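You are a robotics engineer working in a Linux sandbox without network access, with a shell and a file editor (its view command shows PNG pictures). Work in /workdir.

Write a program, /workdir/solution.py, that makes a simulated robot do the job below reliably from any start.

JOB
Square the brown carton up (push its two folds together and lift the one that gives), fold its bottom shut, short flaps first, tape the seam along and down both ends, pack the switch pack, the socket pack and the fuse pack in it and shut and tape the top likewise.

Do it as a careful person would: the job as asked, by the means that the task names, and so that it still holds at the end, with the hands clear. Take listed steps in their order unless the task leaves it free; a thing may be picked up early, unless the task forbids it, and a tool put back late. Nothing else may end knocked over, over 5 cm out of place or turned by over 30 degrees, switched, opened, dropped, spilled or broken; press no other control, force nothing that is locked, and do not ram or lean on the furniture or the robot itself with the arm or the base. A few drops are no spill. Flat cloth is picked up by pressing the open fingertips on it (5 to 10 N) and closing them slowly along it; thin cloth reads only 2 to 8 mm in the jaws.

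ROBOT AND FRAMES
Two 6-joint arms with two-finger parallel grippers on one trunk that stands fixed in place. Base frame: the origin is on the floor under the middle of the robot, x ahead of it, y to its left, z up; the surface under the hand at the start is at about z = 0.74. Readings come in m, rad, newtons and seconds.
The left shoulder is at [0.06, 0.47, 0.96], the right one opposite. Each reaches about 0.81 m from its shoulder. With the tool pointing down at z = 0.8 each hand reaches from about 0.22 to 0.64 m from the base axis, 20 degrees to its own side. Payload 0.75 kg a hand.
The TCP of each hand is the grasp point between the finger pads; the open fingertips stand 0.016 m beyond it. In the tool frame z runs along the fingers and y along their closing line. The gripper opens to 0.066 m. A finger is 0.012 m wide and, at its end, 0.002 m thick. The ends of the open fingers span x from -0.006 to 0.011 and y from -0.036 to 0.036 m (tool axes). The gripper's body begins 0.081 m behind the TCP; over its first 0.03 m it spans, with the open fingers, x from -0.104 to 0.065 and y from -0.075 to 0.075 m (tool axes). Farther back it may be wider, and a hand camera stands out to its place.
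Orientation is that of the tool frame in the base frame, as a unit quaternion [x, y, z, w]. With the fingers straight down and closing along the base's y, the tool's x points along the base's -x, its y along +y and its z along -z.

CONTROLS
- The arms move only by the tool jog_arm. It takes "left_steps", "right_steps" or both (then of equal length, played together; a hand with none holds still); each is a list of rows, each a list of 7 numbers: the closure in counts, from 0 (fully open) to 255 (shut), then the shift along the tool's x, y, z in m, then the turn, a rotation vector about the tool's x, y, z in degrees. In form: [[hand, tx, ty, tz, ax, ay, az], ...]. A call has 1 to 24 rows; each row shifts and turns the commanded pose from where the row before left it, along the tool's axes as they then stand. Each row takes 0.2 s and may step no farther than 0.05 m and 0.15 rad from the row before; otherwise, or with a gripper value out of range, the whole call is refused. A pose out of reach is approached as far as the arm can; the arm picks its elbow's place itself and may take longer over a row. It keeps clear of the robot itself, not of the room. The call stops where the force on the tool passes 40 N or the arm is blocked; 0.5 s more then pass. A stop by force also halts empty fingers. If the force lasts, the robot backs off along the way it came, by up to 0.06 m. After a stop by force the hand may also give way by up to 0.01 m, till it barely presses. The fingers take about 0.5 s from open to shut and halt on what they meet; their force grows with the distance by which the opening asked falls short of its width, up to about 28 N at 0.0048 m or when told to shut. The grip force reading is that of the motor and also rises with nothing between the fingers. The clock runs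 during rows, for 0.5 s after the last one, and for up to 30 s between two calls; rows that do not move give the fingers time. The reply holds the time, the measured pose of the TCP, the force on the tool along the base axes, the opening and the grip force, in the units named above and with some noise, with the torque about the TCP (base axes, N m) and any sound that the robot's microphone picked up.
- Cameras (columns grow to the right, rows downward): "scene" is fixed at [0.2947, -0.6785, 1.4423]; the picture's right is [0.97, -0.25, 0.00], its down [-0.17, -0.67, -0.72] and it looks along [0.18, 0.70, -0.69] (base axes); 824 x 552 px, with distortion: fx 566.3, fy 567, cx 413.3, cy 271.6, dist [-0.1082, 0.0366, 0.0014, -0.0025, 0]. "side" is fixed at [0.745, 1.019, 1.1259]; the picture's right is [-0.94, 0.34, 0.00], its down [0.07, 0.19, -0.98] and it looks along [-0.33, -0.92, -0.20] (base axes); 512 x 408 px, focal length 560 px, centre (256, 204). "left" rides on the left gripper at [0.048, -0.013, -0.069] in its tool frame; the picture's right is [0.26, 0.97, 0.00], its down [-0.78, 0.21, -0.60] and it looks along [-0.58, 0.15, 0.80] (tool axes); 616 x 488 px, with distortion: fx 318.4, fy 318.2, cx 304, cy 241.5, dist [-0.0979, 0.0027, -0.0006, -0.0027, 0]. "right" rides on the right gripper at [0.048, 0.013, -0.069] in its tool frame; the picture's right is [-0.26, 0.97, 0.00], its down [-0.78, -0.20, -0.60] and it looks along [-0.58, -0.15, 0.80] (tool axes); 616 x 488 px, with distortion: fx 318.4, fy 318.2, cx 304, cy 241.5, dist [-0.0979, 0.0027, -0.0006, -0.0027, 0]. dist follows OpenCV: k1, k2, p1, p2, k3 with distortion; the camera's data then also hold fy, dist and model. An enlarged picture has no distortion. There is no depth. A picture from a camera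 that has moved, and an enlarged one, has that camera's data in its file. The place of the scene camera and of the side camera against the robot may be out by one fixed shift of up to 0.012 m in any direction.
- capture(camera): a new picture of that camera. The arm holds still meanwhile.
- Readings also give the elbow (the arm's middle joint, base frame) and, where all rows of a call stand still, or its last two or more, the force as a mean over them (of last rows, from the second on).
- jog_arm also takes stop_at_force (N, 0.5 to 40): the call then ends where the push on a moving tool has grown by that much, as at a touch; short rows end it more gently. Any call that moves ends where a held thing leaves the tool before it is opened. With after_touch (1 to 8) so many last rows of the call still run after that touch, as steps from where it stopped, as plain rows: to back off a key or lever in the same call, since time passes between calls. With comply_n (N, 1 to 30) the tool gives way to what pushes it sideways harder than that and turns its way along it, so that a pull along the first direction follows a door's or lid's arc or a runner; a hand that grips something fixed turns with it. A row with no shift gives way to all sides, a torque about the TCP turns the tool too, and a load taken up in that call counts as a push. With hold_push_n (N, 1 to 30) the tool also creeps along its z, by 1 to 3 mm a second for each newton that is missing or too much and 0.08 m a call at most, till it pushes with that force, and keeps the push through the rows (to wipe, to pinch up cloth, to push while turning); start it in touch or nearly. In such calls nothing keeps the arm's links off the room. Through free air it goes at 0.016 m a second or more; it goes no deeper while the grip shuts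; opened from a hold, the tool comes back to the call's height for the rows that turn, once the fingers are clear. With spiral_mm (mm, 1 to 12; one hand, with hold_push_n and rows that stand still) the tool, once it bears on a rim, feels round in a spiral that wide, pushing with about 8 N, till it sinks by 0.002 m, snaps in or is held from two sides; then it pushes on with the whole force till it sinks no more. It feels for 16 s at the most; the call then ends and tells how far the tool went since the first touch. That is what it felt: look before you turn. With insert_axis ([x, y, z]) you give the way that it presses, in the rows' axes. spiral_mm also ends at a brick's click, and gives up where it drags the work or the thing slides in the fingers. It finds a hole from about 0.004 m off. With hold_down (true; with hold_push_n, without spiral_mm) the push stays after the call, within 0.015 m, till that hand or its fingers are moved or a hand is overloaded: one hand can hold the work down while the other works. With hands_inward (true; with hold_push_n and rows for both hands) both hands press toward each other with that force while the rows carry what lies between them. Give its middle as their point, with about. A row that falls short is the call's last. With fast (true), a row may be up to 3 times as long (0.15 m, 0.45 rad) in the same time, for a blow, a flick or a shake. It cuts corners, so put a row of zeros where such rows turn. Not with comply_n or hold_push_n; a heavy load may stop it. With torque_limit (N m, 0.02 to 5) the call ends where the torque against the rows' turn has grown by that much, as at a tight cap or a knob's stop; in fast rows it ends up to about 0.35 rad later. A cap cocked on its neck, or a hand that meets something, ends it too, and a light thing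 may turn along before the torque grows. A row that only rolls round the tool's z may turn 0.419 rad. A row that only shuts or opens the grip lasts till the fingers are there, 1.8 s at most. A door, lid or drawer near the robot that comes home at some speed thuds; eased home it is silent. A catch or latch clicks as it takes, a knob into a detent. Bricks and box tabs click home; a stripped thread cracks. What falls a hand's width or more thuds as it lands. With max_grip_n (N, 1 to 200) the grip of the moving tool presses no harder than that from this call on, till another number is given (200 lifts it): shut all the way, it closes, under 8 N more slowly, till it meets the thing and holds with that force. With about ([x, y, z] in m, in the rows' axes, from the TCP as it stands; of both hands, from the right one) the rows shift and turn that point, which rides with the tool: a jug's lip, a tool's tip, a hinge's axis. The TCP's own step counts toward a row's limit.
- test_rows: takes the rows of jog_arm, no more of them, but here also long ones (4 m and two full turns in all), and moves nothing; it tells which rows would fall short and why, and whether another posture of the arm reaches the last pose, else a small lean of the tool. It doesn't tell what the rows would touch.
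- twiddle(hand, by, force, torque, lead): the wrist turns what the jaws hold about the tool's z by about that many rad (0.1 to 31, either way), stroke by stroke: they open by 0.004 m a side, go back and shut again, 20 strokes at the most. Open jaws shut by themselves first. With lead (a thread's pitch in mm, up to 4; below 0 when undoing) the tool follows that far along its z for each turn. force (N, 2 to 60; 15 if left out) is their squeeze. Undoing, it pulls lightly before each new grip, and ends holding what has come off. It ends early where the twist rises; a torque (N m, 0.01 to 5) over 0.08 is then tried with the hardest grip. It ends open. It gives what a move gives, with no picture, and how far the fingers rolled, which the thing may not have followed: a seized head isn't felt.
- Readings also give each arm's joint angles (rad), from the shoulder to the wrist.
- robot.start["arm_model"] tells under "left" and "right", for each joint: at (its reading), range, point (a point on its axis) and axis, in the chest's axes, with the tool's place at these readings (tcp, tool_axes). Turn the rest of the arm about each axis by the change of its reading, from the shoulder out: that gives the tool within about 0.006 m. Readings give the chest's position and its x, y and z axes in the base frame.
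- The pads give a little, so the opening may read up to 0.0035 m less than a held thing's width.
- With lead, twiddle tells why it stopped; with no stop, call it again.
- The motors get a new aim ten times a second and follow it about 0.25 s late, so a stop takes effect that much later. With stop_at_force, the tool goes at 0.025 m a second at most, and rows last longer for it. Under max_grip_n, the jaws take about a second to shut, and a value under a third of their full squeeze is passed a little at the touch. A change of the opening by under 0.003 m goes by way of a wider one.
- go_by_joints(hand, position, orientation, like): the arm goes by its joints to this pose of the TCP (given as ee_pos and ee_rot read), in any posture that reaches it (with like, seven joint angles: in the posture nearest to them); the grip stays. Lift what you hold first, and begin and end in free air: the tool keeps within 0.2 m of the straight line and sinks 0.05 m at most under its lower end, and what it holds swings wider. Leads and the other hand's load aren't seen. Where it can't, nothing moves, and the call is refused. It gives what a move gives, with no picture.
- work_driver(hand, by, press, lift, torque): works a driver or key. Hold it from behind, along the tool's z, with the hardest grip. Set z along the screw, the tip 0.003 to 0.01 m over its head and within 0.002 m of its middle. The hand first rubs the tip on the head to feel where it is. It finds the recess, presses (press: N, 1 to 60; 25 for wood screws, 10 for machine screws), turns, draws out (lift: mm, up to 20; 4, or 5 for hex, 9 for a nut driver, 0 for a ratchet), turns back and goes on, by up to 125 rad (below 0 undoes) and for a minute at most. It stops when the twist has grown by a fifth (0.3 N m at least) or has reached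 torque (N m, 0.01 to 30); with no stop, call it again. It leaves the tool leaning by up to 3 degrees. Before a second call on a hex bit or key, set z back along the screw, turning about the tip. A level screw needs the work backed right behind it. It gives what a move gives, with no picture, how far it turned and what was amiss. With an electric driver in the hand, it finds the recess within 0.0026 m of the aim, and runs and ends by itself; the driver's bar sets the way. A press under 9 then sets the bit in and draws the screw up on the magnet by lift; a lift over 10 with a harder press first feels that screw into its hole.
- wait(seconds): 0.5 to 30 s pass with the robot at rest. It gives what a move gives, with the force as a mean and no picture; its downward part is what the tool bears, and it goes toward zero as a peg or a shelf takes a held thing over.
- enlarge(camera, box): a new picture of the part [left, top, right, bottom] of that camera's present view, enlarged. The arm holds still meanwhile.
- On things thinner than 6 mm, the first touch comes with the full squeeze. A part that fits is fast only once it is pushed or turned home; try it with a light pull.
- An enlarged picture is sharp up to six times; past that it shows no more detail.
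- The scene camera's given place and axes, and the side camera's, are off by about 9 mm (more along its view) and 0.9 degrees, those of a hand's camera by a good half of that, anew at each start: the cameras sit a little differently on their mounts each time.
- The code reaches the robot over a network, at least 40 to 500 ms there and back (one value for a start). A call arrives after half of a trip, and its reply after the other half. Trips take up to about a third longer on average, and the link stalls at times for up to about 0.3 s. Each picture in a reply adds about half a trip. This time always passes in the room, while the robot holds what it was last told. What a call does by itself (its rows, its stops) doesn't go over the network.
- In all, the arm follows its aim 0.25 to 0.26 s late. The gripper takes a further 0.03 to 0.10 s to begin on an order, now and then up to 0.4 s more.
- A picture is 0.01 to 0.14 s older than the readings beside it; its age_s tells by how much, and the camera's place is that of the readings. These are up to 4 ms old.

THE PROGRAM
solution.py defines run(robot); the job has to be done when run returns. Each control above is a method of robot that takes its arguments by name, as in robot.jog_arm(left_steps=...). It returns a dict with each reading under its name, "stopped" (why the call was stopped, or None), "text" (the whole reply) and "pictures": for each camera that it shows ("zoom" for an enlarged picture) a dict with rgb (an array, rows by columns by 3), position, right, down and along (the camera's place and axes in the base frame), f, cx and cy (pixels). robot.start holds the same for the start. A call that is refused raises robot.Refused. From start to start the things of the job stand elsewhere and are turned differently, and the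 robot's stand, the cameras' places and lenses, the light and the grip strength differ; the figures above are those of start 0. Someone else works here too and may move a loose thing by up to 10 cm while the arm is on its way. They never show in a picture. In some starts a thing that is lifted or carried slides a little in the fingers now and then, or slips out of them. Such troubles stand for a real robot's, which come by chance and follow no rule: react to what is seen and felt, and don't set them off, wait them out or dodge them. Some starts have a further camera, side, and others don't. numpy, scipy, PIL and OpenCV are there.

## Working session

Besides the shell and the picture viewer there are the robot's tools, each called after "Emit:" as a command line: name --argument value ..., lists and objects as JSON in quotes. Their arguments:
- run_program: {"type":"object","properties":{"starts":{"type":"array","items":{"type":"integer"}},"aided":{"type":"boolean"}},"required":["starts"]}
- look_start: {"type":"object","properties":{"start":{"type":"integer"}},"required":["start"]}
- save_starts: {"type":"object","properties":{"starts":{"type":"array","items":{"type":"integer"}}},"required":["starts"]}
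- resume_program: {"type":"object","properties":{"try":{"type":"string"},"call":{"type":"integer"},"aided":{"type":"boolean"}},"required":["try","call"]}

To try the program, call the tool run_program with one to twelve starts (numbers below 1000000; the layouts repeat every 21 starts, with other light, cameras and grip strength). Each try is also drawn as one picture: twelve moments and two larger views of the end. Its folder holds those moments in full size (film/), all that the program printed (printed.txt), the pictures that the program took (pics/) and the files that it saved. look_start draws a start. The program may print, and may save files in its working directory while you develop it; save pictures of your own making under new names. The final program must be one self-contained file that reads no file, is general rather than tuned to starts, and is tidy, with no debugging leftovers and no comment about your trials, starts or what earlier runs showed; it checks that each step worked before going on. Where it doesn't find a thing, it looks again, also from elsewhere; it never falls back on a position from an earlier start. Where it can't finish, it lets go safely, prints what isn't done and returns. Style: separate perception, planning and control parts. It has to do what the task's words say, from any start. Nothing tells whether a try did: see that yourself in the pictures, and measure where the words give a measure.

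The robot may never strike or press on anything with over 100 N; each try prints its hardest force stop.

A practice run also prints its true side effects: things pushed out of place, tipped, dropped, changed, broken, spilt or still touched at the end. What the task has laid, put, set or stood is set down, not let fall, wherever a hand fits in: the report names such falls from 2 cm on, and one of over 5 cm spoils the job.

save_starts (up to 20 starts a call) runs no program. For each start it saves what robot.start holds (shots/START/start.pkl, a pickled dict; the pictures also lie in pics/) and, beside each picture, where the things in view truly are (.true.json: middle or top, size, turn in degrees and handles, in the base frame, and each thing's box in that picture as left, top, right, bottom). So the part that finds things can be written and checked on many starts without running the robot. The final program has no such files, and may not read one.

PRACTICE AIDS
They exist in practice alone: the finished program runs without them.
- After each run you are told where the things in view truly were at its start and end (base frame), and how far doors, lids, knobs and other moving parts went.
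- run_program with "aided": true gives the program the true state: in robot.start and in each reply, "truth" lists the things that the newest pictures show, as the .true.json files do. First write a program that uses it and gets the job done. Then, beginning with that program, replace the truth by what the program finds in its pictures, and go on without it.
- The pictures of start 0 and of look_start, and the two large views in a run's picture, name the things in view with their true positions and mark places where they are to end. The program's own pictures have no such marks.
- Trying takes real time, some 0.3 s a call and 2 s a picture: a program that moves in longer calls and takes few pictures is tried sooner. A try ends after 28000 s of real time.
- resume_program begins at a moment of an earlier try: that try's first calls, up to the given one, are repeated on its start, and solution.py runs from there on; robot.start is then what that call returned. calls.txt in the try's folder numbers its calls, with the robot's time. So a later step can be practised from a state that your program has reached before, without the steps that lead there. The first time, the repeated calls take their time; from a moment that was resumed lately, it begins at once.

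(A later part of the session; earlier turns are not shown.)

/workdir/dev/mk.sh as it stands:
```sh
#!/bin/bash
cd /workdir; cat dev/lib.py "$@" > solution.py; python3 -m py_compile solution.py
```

```bash
cd /workdir && wc -l src/*.py && cat src/mk.sh && cat dev/dbg.py && cat src/p5_moves.py
```

```text
   309 src/p1_geometry.py
   191 src/p2_things.py
   136 src/p3_control.py
   271 src/p4_planning.py
   523 src/p5_moves.py
   178 src/p6_views.py
   197 src/p7_fitting.py
   260 src/p8_eyes.py
   556 src/p9_job.py
  2621 total
#!/bin/sh
# mk.sh [dev files...]: build solution.py from the parts, with optional development files appended
cd /workdir && cat src/p[1-9]_*.py "$@" > solution.py && python3 -m py_compile solution.py
__name__='x'
exec(open('/workdir/dev/mock.py').read())
Control,Eyes=MControl,MEyes
def upto(n,k):
    global N; N=n; job=Job(FakeRobot)
    for name,f in job.steps()[:k]: f()
    return job
def why(job,h,plans,without=(),touch=(),opening=OPEN,n=6):
    arm=job.arms[h]; out=[]; boxes=job.scene.boxes(without)
    for i,p in enumerate(plans):
        P,T=interpolate([x for s in p.stages for x in s])
        for fl in (False,True):
            q=arm.joints(P,T,fl); m=joint_margin(q); k=m.argmin(); jump=np.nanmax(np.abs(np.diff(q,axis=0)),initial=0)
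            g=[(job.planner.clearance(h,q,[b] if b else [],opening,touch).min(),b.name if b else 'table') for b in [None]+boxes]; g=min(g,key=lambda x:x[0])
            kk=job.planner.clearance(h,q,boxes,opening,touch).argmin()
            out.append((min(m.min(),.6-jump),i,fl,k,len(q),q[k],g,kk))
    out.sort(key=lambda o:-o[0])
    for o in out[:n]: print(h,'m %.2f'%o[0],o[1:5],o[5],'gap %.3f'%o[6][0],o[6][1],o[7])
def real(path):
    """a mock job in the state of a recorded perception call or step"""
    d=pickle.load(open(glob.glob('/workdir/runs/'+path)[-1] if '*' in path else '/workdir/runs/'+path,'rb')); job=Job(FakeRobot); job.scene.__dict__.update(unplain(d['scene']).__dict__)
    for h in HANDS: a=job.arms[h]; a.offsets,a.seat,a.camera,_=d['arms'][h]
    got=unplain(d.get('got'))
    if isinstance(got,Carton): job.scene.carton=got
    if 'work' in d: job.work=unplain(d['work'])
    return job
def plot(scenes,name='a',extra=None):
    ims=[]
    for i,S in enumerate(scenes):
        im=np.full((300,400,3),255,np.uint8); px=lambda p:np.int32(np.c_[(.42-p[:,1]),(.87-p[:,0])]/.0025)
        cv2.fillConvexPoly(im,cv2.convexHull(px(S.table.corners())),(220,220,220))
        for b in S.boxes(('leaflet','beyond')):
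            col={'sw':(0,200,0),'so':(0,0,0),'fu':(255,140,0),'gu':(255,0,0),'ca':(150,100,50)}.get(b.name[:2],(100,100,100)); cv2.polylines(im,[cv2.convexHull(px(b.corners()))],True,col)
        if extra: cv2.putText(im,str(extra[i]),(5,20),0,.6,(0,0,255),1)
        ims.append(im)
    sheet(ims,min(4,len(ims)),400,name)


# ======================================================================================
# Planning: where things go
# ======================================================================================

DOWN = np.diag([-1.0, 1.0, -1.0])
WORK = Carton(0.38, -0.09, -40, lying=False, corner=90)    # both hands reach all sides of it here
RELAY = block("relay", (0.49, -0.05, 0), (0.6, 0.07, 1))    # where the right hand leaves a pack for the left
LANE = 0.33                                      # how far from the flat carton's middle the hands reach out low
PACKING_LEAN = {"switch pack": 30, "socket pack": 30, "fuse pack": 10}


def outline(half):
    """Points round a rectangle, at a height at which the packs and the gun are met."""
    return Box("", vec(0, 0, 0), np.eye(3), vec(*half[:2], 0)).edges(0.012)[0][::2] * vec(*half[:2], 0) + 0.765 * Z


def laid(points, places):
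    """The points moved to each place (x, y, yaw)."""
    turned = points @ np.swapaxes(axis_turns(2, np.radians(places[..., 2])), -1, -2)
    return turned + (places * vec(1, 1, 0))[..., None, :]


def gap(points, boxes):
    return np.min([box.distance(points).min(-1) for box in boxes] + [np.ones(points.shape[:-2])], axis=0)


def pack_gap(pack, boxes):
    return gap(laid(outline(np.array(pack.size) / 2), vec(pack.x, pack.y, pack.yaw)), boxes)


def stretch(points, shoulder):
    """How far points on the table lie beyond the place where that shoulder's hand can surely slide things."""
    return np.linalg.norm(points[..., :2] - shoulder[:2], axis=-1) - 0.69


def is_inside(carton, pack):
    return carton.ground().distance(pack.centre) < -0.02


def is_near(thing, place, distance, angle):
    return np.linalg.norm(thing.centre - place.centre) < distance and abs(wrap(thing.yaw - place.yaw)) < angle


def nearer_hand(arms, point):
    """The hand that is to look at a point: the left one, unless it lies well to the right."""
    left, right = (np.linalg.norm(arms[hand].shoulder - point) for hand in HANDS)
    return "left" if left < right + 0.1 else "right"


def with_corner(carton, corner, slid=0.0):
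    """The lying carton opened to another angle, its left fold having slid by so much."""
    x, y, _ = carton.centre + (0.075 * (cos(corner) - cos(carton.corner)) + slid) * carton.axes[:, 0]
    return replace(carton, x=x, y=y, corner=corner)


def work_place(scene):
    """Where the carton is to stand bottom up: as near to the best place as the table's edge and the gun allow."""
    def room(carton):
        ground = carton.ground()
        return min(gap(laid(outline(ground.half), vec(carton.x, carton.y, carton.yaw)), scene.gun.boxes()), 0.07)

    x = max(WORK.x, scene.table.corners()[:, 0].min() + 0.095)
    return max((replace(WORK, x=x, y=WORK.y + 0.01 * k, yaw=WORK.yaw + 1.5 * k) for k in range(5)), key=room)


def packing_place(work):
    """Where the carton is to stand on its bottom, which suits the left hand better."""
    ahead = max(0.004, work.x - WORK.x - 0.02)
    return replace(work, x=WORK.x + ahead, y=max(work.y, WORK.y + 0.02 + ahead / 2), yaw=WORK.yaw - 3)


def work_zone(work):
    """The ground that the standing carton and the hands at its ends take."""
    return [carton.ground().grown(by) for carton in (work, packing_place(work)) for by in (0.025, vec(0.07, -0.025, 0))]


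def squaring_zone(flat):
    """The ground that the flat carton and the hands at its folds take."""
    ground = flat.ground()
    lane = block("lane", (-LANE, -0.022, -1), (LANE, 0.022, 1))
    return [ground.grown(0.012), lane.placed(ground.centre, ground.axes)]


def strongest_squeeze(places, shoulder):
    """The force with which the arms can push along a carton's length at each place (x, y, yaw) and not count as blocked."""
    across = axis_turns(2, np.radians(places[..., 2]))[..., :2, 1]
    levers = [np.abs(((places[..., :2] - shoulder[:2] * (1, side)) * across).sum(-1)) for side in (1, -1)]
    return 9.7 / np.maximum(*levers)


def squaring_place(scene, shoulder):
    """The place for the flat carton that leaves room at both folds and needs the least to be moved.

    If the carton is moved at all, it is to end with some room to spare. A pack that lies
    out of the left shoulder's reach has to be able to pass behind it.
    """
    farthest = 0.46 if all(stretch(pack.centre, shoulder) < 0.03 for pack in scene.packs.values()) else 0.385
    flat, fixed, options = scene.carton, scene.gun.boxes() + scene.fixtures + [PLATFORM], []
    shifts = np.array([[dx, dy, 0] for dx, dy in itertools.product(np.linspace(-0.14, 0.14, 29), repeat=2)])
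    for yaw in {flat.yaw, -80, -88, -96}:
        turned = replace(flat, yaw=yaw)
        places = vec(flat.x, flat.y, yaw) + shifts
        rim = laid(outline(flat.ground().half), places)
        lane = laid(outline((LANE, 0.015)), places)
        moved = np.linalg.norm(shifts, axis=1) + abs(yaw - flat.yaw) / 1000
        spare = 0.01 * (moved > 1e-6)
        faults = np.array([0.006 - gap(rim, fixed), 0.012 - gap(lane, fixed), 0.19 - rim[..., 0].min(-1),
                           -0.05 - scene.on_table(rim).min(-1), places[:, 0] - farthest, -0.235 - places[:, 1],
                           (24 - strongest_squeeze(places, shoulder)) / 100])
        cost = 30 * np.maximum(faults + spare, 0).sum(0) + moved + 6 * spare
        for pack in scene.packs.values():
            points = laid(outline(np.array(pack.size) / 2), vec(pack.x, pack.y, pack.yaw)) - shifts[:, None]
            cost += 0.07 * (gap(points, squaring_zone(turned)) < spare)
        options.append((cost.min(), *places[cost.argmin()]))
    _, x, y, yaw = min(options)
    return replace(flat, x=x, y=y, yaw=yaw)


def pack_places(scene, pack, zone, work, shoulder):
    """Places to which a pack can slide, with how bad each is: in the zone, or awkward to pack from.

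    The first one is where it lies now.
    """
    steps = np.linspace(-0.18, 0.18, 25)
    moves = np.array([(0, 0, 0), *itertools.product(steps, steps, range(-90, 91, 15))])
    start, rim = vec(pack.x, pack.y, pack.yaw), outline(np.array(pack.size) / 2)
    others = [box for own in scene.packs.values() if own.name != pack.name for box in own.boxes()]
    solid = others + scene.gun.boxes() + scene.fixtures + [scene.carton.ground(), PLATFORM]
    for share in (1, 0.75, 0.5, 0.3, 0.15):
        points = laid(rim, start + share * moves)
        free = gap(points, solid) >= min(0.012 * share, gap(laid(rim, start), solid) - 0.001)
        borne = (scene.on_table(points).min(-1) >= -0.02) & ((scene.on_table(points.mean(-2)) >= 0.034) | (share < 1))
        moves = moves[free & borne | ~moves.any(1)]
    places = start + moves
    points, lean = laid(rim, places), PACKING_LEAN[pack.name]
    wrists = laid((HAND + TIP[2]) * np.array([[sign * sin(lean), 0, cos(lean)] for sign in (1, -1)]), places)
    reach = np.linalg.norm(wrists + 0.755 * Z - shoulder, axis=-1).min(-1)
    awkward = np.maximum([reach - 0.555, 0.025 - gap(points, others), 0.1 - gap(points, [work.ground()]),
                          0.25 - points[..., 0].min(-1)], 0).sum(0)
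    return places, 10 * np.maximum(0.014 - gap(points, zone), 0) + np.where(stretch(places, shoulder) < 0.005, awkward, 0.3)


# ======================================================================================
# Planning: the hands' moves for each step
# ======================================================================================

def sliding_plans(thing, goal, spot, size):
    """Press the open fingertips on a spot of a thing's top and slide it. Labels are openings."""
    plans = []
    for bearing, lean in itertools.product(range(0, 360, 30), (-36, -27, -15, 0, 15, 27, 36)):
        chord = min(size[0] / max(abs(sin(bearing)), 0.01), size[1] / max(abs(cos(bearing)), 0.01))
        grip = Grip(spot + TIP_WIDTH / 2 * abs(sin(lean)) * Z, turn(Z, bearing) @ turn(Y, -lean) @ DOWN)
        (start, tool), (end, end_tool) = (grip.on(vec(x, y, TABLE), turn(Z, yaw)) for x, y, yaw in (thing, goal))
        opening = min(OPEN, chord - 0.026)
        plans.append(Plan([[(start + 0.06 * Z, tool)], [(start, tool)], [(end, end_tool)], [(end + 0.06 * Z, end_tool)]],
                          abs(lean) / 100 + 20 * (OPEN - opening), opening))
    return plans


def shoving_plans(arm, flat, goal):
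    """Two hands slide the flat carton, each by its own half, so that it follows their turn."""
    spot = vec(-0.135, 0, 0.0085) if arm.hand == "left" else vec(0.08, 0, 0.011)
    return sliding_plans((flat.x, flat.y, flat.yaw), (goal.x, goal.y, goal.yaw), spot, (1, 1))


# The carton only gives if each fold is pushed at the height of its crease. With the rear finger on
# the table, the leaning hand's opening sets the height of the front one.
SQUARING_OPENINGS = {"left": 0.0, "right": 0.009}
SQUARING = [(5, 9, 13), (20, 30), (40, 55, 70, 90, 105)]     # angles of the walls, stage by stage
OVER_SQUARE = TABLE + 0.111                      # pressed down to here, the lifted fold springs back to square
SQUARING_SLIDE = 0.05                            # the left fold comes in by this much, away from the packs


def squaring_plans(arm, carton):
    """Fingertips push the two folds together, and the right one lifts its fold past square.

    The left one is stood on the table beside its fold, and the right one slides the carton against it.
    Stages: over the fold, beside it, against it, those of SQUARING, and the left hand's retreat.
    """
    u = carton.axes[:, 0]
    inward, before, lowest = (u, 0.001, -0.001) if arm.hand == "left" else (-u, -0.015, 0.002)
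    left = vec(carton.x, carton.y, TABLE) - (0.117 + 0.075 * cos(carton.corner)) * u
    half = SQUARING_OPENINGS[arm.hand] / 2 + TIP_THICKNESS
    plans = []
    for sign, aside in itertools.product((1, -1), (0, -15, 15) if arm.hand == "left" else (0,)):
        def pose(angle, past=0.002, up=0.0):
            angle = max(angle, carton.corner)
            fold = left + (carton.corner < 10) * np.interp(angle, (30, 70), (0, 1)) * (SQUARING_SLIDE * u + 0.002 * Z)
            if arm.hand == "left":
                lean = np.interp(angle, (30, 80), (30, 48))
                tool = turn(u, aside * min((lean - 30) / 10, 1)) @ frame(pointing((u, lean)), sign * u)
            else:
                fold = fold + 0.22 * u + 0.15 * (cos(angle) * u + sin(angle - 2) * Z)
                tool = frame(pointing((-u, 30)), sign * u)
            point = fold + (past - half * cos(30)) * inward + (half * sin(30) + up) * Z
            return point, arm.within_reach(point, tool)

        ends = [(0, 0), (-0.025, 0.008), (-0.055, 0.035)] if arm.hand == "left" else [(0.014, -0.012), *[(0.02, -0.022)] * 2]
        plans.append(Plan([[pose(0, before - 0.004, 0.06)], [pose(0, before - 0.004, 0.008), pose(0, before, lowest)],
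                           [pose(0, up=0.75 * lowest), pose(0)],
                           *[[pose(angle) for angle in angles] for angles in SQUARING],
                           [pose(105, past, up) for past, up in ends]], abs(aside) / 40))
    return plans


def turning_plans(arm, carton, goal, roll):
    """Three fingertips clamp the end walls, lift the carton, roll it and set it down.

    The right hand is open and rolls; the left one is shut and serves as a pivot.
    Stages: above, beside, touching, carrying, setting down, letting go, away.
    """
    spot = 0.01 * (Y if carton.lying else -Z if roll else 0 * Z)
    level, sheared = turn(Z, -carton.yaw) @ carton.axes, 0 if carton.lying or roll else carton.corner - 90
    high, bearing = vec(goal.x - 0.005, goal.y + 0.005, 0.95), -70
    if arm.hand == "left":
        inward, twists, tilts = X, (0, 180, 25, 155, 205, 335), itertools.product((30, 42), (30, 42))
    else:
        inward, twists = -X, [k + twist for k in (0, 180) for twist in (0, -25, 25, -50, 50)]
        tilts = itertools.product((-42, -28, 28, 42), (-45, -37, -30, 30, 37, 45))
    plans = []
    for (first, last), twist in itertools.product(tilts, twists):
        def pose(centre, yaw, rolled, skew, tilt, apart=HALF_LENGTH + BOARD / 2):
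            axes = turn(Z, yaw) @ turn(X, rolled) @ level
            tool = (turn(Z, yaw) if arm.hand == "left" else axes) @ turn(X, twist) @ frame(inward, Y)
            normal, way = tool[:, 2], -np.sign(np.cross(tool[:, 1], tool[:, 2])[2]) if arm.hand == "left" else 1
            tool = tool @ turn(Y, way * tilt)
            point = centre + axes @ spot - apart * normal
            point = point - TIP_WIDTH / 2 * np.clip(3 * tool[:, 0] @ normal, -1, 1) * tool[:, 0]
            tool = turn(Z, skew) @ tool
            return point, arm.within_reach(point, tool) if apart > 0.12 or arm.hand == "left" else tool

        start, end = (carton.centre, carton.yaw, 0, sheared), (goal.centre, goal.yaw, roll, 0)
        carry = [pose(carton.centre + 0.035 * Z, *start[1:], first)]
        carry += [pose(high, bearing, roll * share, 0, 30 if arm.hand == "left" else (first + share * (last - first)) / 2)
                  for share in np.linspace(0, 1, abs(roll) // 30 + 1) if roll]
        plans.append(Plan([[pose(carton.centre + 0.12 * Z, *start[1:], first, 0.145)], [pose(*start, first, 0.131)],
                           [pose(*start, first)], carry + [pose(goal.centre + 0.04 * Z, *end[1:], last)],
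                           [pose(goal.centre - 0.002 * Z, *end[1:], last)], [pose(*end, last, 0.128)],
                           [pose(goal.centre + 0.03 * Z, *end[1:], last, 0.129),
                            pose(goal.centre + 0.13 * Z, *end[1:], last, 0.148)]],
                          (abs(wrap(twist, 180)) + abs(first) + abs(last)) / 200 + 0.5 * (abs(last) == 45)))
    return plans


def flap_plans(arm, carton, long, goal):
    """Shut fingers swing two facing flaps to the goal angle, pushing against each other.

    Stages: above, beside the flap, swinging, away.
    """
    side = (3 if arm.hand == "left" else 2) if long else (0 if arm.hand == "left" else 1)
    hinge, start = carton.hinge(side)[0], carton.upper[side]
    inward = unit(carton.hinge(side ^ 1)[0] - hinge)
    way = 1 if goal > 0 else -1
    if way < 0:
        leans = (-90, 0), (25, 20)
    else:
        leans = ((-30, 25, 92), (35, 30, 40)) if long else ((-60, 0, 60, 120, 158), (42, 27, 22, 13, 5))
    sweep = np.linspace(min(start, goal - 20) if way > 0 else start, goal, 9)
    if long and arm.hand == "left":
        aside = (25, 38, 0), (15, 30, 0), (10, 15, 0.3)
    else:
        aside = (0, 0, 0), (8, 0, 0.2), *([(8, -12, 0.4), (8, 12, 0.4)] if long else [])
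    plans = []
    for sign, (upright, along, cost) in itertools.product((1, -1), aside):
        def pose(angle, radius=None):
            radius = radius or np.interp(angle, (25, 82) if long else (110, 158), (0.057, 0.047))
            point = hinge + radius * (cos(angle) * Z + sin(angle) * inward)
            point = point + way * BOARD * (sin(angle) * Z - cos(angle) * inward)
            slant = pointing((inward, np.interp(angle, *leans) - upright), (carton.axes[:, 0], along))
            return point, arm.within_reach(point, frame(slant, sign * inward))

        before = sweep[0] - way * 20
        away = [pose(0.65 * goal, 0.062 if long else 0.057), pose(0.35 * goal, 0.075 if way > 0 else 0.062)]
        plans.append(Plan([[pose(np.clip(before + way * 8, -70, 20), 0.125)], [pose(before)],
                           [pose(angle) for angle in sweep], away + [pose(way * 10, 0.135)]], cost))
    return plans


def pressing_plans(arm, carton):
    """Shut fingers hold the nearer short flap down, out of the far long flap's way.

    Stages: above, over the flap, pressing it down, staying there, away.
    """
    u, w, _ = carton.axes.T
    end, across, depth = (-1, -0.02, -0.003) if arm.hand == "left" else (1, -0.028, -0.013)
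    plans = []
    for sign, lean in itertools.product((1, -1), (25, 35, 45)):
        def pose(height):
            point = carton.at(end * 0.062, across, SHORT_HINGE + height)
            return point, arm.within_reach(point, frame(pointing((-end * u, lean)), sign * w))

        plans.append(Plan([[pose(0.11)], [pose(0.06)], [pose(0.035), pose(depth)], [pose(depth)] * len(TUCKING),
                           [pose(depth), pose(0.03), pose(0.12)]], abs(lean - 35) / 50))
    return plans


TUCKING = ((20, OPEN), (44, OPEN), (44, 0.054), (44, 0.042))    # the right hand's tilt and opening


def tucking_plans(arm, carton):
    """The right hand's inner finger holds its short flap down and the outer one folds the far long flap on to it.

    The left hand holds the other short flap. Stages: above, over the flap, holding it down, folding, away.
    """
    if arm.hand == "left":
        return pressing_plans(arm, carton)
    u, w, _ = carton.axes.T
    plans = []
    for sign, lean in itertools.product((1, -1), (10, 20, 30)):
        def pose(across, height, tilt, opening=OPEN, back=0.0):
            tool = turn(u, tilt) @ frame(pointing((-u, lean)), sign * w)
            inner = carton.at(0.064, across, SHORT_HINGE + height) - back * tool[:, 2]
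            point = inner + sign * opening / 2 * tool[:, 1]
            return point, arm.within_reach(point, tool)

        plans.append(Plan([[pose(0.056, 0.11, 8)], [pose(0.056, 0.05, 8)], [pose(0.032, 0.04, 5), pose(0.023, -0.014, 3)],
                           [pose(0.021, -0.014, *own) for own in TUCKING],
                           [pose(0.028, -0.012, 30), pose(0.03, -0.01, 30, back=0.04), pose(0.032, 0, 26, back=0.115)]],
                          abs(lean - 20) / 50))
    return plans


def pack_grips(pack):
    """Grips across a pack, leaning along it. Each comes with a cost."""
    for end, roll, lean, shift in itertools.product((0, 180), (0, 180), (0, 8, 16, 24, 30, 36), (0, 0.012, 0.022, 0.03)):
        if shift < pack.size[0] / 3.5:
            point = turn(Z, end) @ vec(-shift, 0, 0.017 - pack.size[2] / 2)
            yield Grip(point, turn(Z, end) @ turn(Y, -lean) @ DOWN @ turn(Z, roll)), 15 * shift + lean / 200


def pack_slots(scene, pack):
    """Where a pack may go: the two large ones stacked at one end of the floor, the small one at the other."""
    carton, floor = scene.carton, TABLE + 2 * BOARD
    if pack.name == "fuse pack":
        places = [(along, yaw, floor) for along, yaw in ((-0.06, 0), (-0.06, 180), (-0.066, 90), (-0.066, -90))]
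    else:
        foot = floor + (pack.name == "socket pack") * PACK_SIZES["switch pack"][2]
        places = [(0.047, yaw, foot) for yaw in (0, 180)]
    slots = [replace(pack, x=carton.at(along, 0, 0)[0], y=carton.at(along, 0, 0)[1], yaw=carton.yaw + yaw, foot=foot)
             for along, yaw, foot in places]
    others = [box for own in scene.packs.values() if own.name != pack.name for box in own.boxes()]
    gaps = [min(pack_gap(slot, others), 0) for slot in slots]
    return [slot for slot, own in zip(slots, gaps) if own > max(gaps) - 0.003]


def picking_plans(pack, grip):
    """Stages: above, gripping, lifting. If it can, the hand goes on to the left, out from under the flaps."""
    point, tool = grip.on(pack.centre, pack.axes)
    return [Plan([[(point + 0.06 * Z, tool)], [(point, tool)],
                  [(point + 0.05 * Z, tool), (point + 0.065 * Z + aside * Y, tool)]], cost)
            for aside, cost in ((0.06, 0), (0, 0.4))]


def placing_plan(carton, slot, grip):
    """Stages: over the carton, low inside it, set down, away. The gripper's body has to stay above the walls."""
    point, tool = grip.on(slot.centre, slot.axes)
    aside = carton.axes[:, 0] * (-0.009 if slot.name != "fuse pack" else 0)
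    over = aside + (0.925 - slot.foot) * Z
    low = max(-0.002, TABLE + 2 * SHUT + 0.016 + 0.105 * tool[2, 2] - point[2])
    near = max(0.005, low) * Z
    return Plan([[(point + over, tool)], [(point + aside + near, tool)], [(point + near, tool), (point + low * Z, tool)],
                 [(point + over - 0.03 * Z, tool)]], 40 * low, slot)


# The hand slants along the gun's handle, so that the handle's end bears on the palm.
GUN_SLANT = turn(Y, -46) @ np.diag([1.0, -1.0, -1.0])
GUN_GRIP = Grip(vec(0.0455, 0, 0.003) + GUN_SLANT @ TIP, GUN_SLANT)


def gun_plans(gun):
    """The hand may come a little askew; the jaws then draw the gun into line."""
    plans = []
    for askew in (0, -2, 2, -4, 4, -7, 7):
        point, tool = GUN_GRIP.on(gun.centre, gun.axes)
        plans.append(Plan([[(point + height * Z, turn(Z, askew) @ tool)] for height in (0.1, 0.03, 0, 0.055)],
                          abs(askew) / 10))
    return plans


END_RIPS = 3                                     # tape that covers an end is heard to rip off its roll this often

# Try by try: how far beside the seam the roller is aimed, and how much lower it begins.
TRACKS = ((-0.004, 0), (-0.004, 0.008), (-0.009, 0.002), (0.001, 0.004))

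# The roller's way: along the seam, over the shut flaps, and the gun's pitch. It is told into the
# card by as much as makes the soft arm press.
TAPING = {"ready": [(0.16, 0.03, 85)],
          "beside": [(0.147, -0.049, 87)] * 2,
          "up": [(0.106, -0.049, 88), (0.097, -0.049, 90), (0.098, -0.043, 89), (0.098, -0.035, 88),
                 (0.098, -0.022, 87), (0.098, -0.011, 86)],
          "over": [(0.094, 0.002, 85), (0.096, 0.011, 85), (0.098, 0.018, 85)],
          "on": [(0.097, 0.005, 83), (0.082, 0.003, 77)],
          "held": [(0.068, 0.003, 72), (0.05, 0.002, 70), (0.028, 0.002, 70)],
          "along": [(0, 0.001, 65), (-0.03, 0, 60), (-0.06, -0.001, 52), (-0.09, -0.002, 45)],
          "last": [(-0.107, -0.002, 42)],
          "round": [(-0.121, 0, 40), (-0.14, -0.007, 37)],
          "down": [(-0.112, -0.007, 36), *[(-0.105, height / 1000, 35) for height in range(-7, -48, -5)]],
          "cut": [(-0.126, -0.046, 60), (-0.16, -0.04, 62), (-0.165, 0.07, 66)]}


def taping_pose(carton, grip, along, height, pitch):
    axes = carton.axes @ turn(Y, pitch) @ turn(X, 90)
    return grip.on(carton.at(along, 0, SHUT + height) - axes @ ROLLER, axes)


def taping_plan(carton, grip, stages=tuple(TAPING)):
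    return Plan([[taping_pose(carton, grip, *step) for step in TAPING[name]] for name in stages])


def holding_plans(arm, carton, astride):
    """The left hand holds the carton down: astride the seam at its end, or beside the tape in its middle.

    Stages: above, pressing, away.
    """
    u, w, _ = carton.axes.T
    if astride:
        options = [(carton.at(-0.075, 0, SHUT), frame(pointing((u, 48)), w) @ turn(Z, roll)) for roll in (0, 180)]
    else:
        options = [(carton.at(along, 0.055, SHUT), frame(pointing((u, lean), (-w, 60 - lean)), u) @ turn(Z, roll))
                   for along in (0.02, 0.04) for lean in (35, 22) for roll in range(0, 360, 45)]
    plans = []
    for point, tool in options:
        tool = arm.within_reach(point - 0.02 * Z, tool)
        plans.append(Plan([[(point + 0.075 * Z, tool)], [(point - 0.003 * Z, tool)],
                           [(point + 0.02 * Z, tool), (point + 0.06 * Z - 0.07 * tool[:, 2], tool)]]))
    return plans


# ======================================================================================
# Control: the tape gun's roller
# ======================================================================================

SPRING_BACK = 0.01                               # so much of the gun's giving is undone when it stops pressing


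def unbroken(sounds):
    """How often the tape rips off its roll before it snaps."""
    return list(itertools.takewhile(lambda sound: sound != "snap", sounds)).count("rip")


class Roller:
    """Guides the held gun's roller over a carton. Places count along the seam, across it and over it.

    The gun gives way in the fingers when it presses, which the arm's readings do not show. Toward
    the card this is felt by touch; sideways it is allowed for by aiming at `track` off the seam.
    """

    def __init__(self, mover, carton, grip, track, lower):
        self.mover, self.control, self.carton, self.grip = mover, mover.control, carton, grip
        self.track = self.aside = track
        self.give = lower * Z

    def place(self):
        centre, axes = self.grip.carried(*self.control.pose("right"))
        return (centre + axes @ ROLLER - self.carton.at(0, 0, SHUT)) @ self.carton.axes + self.give

    def roll(self, way, face=None, step=0.004):
        """Roll along the way, pressing on the face with that normal if there is one. Returns the sounds heard."""
        heard = len(self.control.sounds)
        for goal in way:
            for _ in range(5):
                place = self.go(*goal, step)
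                if face is None or self.feel(place, face) < 0.0035:
                    break
        return self.control.sounds[heard:]

    def go(self, along, height, pitch, step):
        """Tell the roller to a place. Returns where it has got to."""
        point, tool = taping_pose(self.carton, self.grip, along, height, pitch)
        stopped = self.mover.follow({"right": [(point + self.carton.axes @ (self.aside * Y - self.give), tool)]}, step)
        self.control.check_hold("right", HANDLE_WIDTH)
        place = self.place()
        if stopped or abs(place[0] - along) > 0.042:
            raise Snag("the gun is held up")
        self.aside = np.clip(self.aside + 0.7 * (self.track - place[1]), -0.025, 0.015)
        return place

    def feel(self, place, face):
        """Note that the roller, which seems to be at the place, lies on the face. Returns how far the gun gave.

        On the last end the gun swings down as it gives.
        """
        gave = abs(face[0]) * (HALF_LENGTH + BOARD / 2) + ROLLER_RADIUS - place @ face
        self.give += gave * (face - 0.5 * Z * (face[0] < 0))
        if np.abs(self.give).max() > 0.042:
            raise Snag("the carton is not felt where it was seen")
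        return gave

    def ascend(self, way):
        """Roll up the first end till the tape covers it."""
        sounds = self.roll(way, X)
        while unbroken(sounds[::-1]) < END_RIPS:
            self.give[2] -= 0.004
            if self.give[2] < -0.017:
                raise Snag("the tape does not take")
            sounds += self.roll(way[-1:], X)

    def climb(self, way):
        """Raise the roller till it gets over the first corner. Returns the sounds heard."""
        self.give[0] = max(self.give[0] - SPRING_BACK, 0)
        sounds = self.roll(way)
        while self.place()[0] > HALF_LENGTH and self.give[2] > -0.025:
            self.give[2] -= 0.003
            sounds += self.roll(way[-1:])
        return sounds

    def descend(self, way):
        """Roll down the last end till the tape covers it. Returns the sounds heard."""
        if self.place()[2] > 0.001:
            raise Snag("the roller does not get round the corner")
        sounds = []
        for goal in way:
            if sounds.count("rip") < END_RIPS:
                sounds += self.roll([goal], -X, 0.003)
        return sounds

    def lift_off(self):
        along, _, height = self.place()
        self.control.aim["right"] = self.control.measured("right")
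        self.mover.shift("right", 0.12 * along * self.carton.axes[:, 0] + 0.01 * Z, 0.004)
        self.mover.shift("right", (0.1 - height) * Z, 0.01)
```

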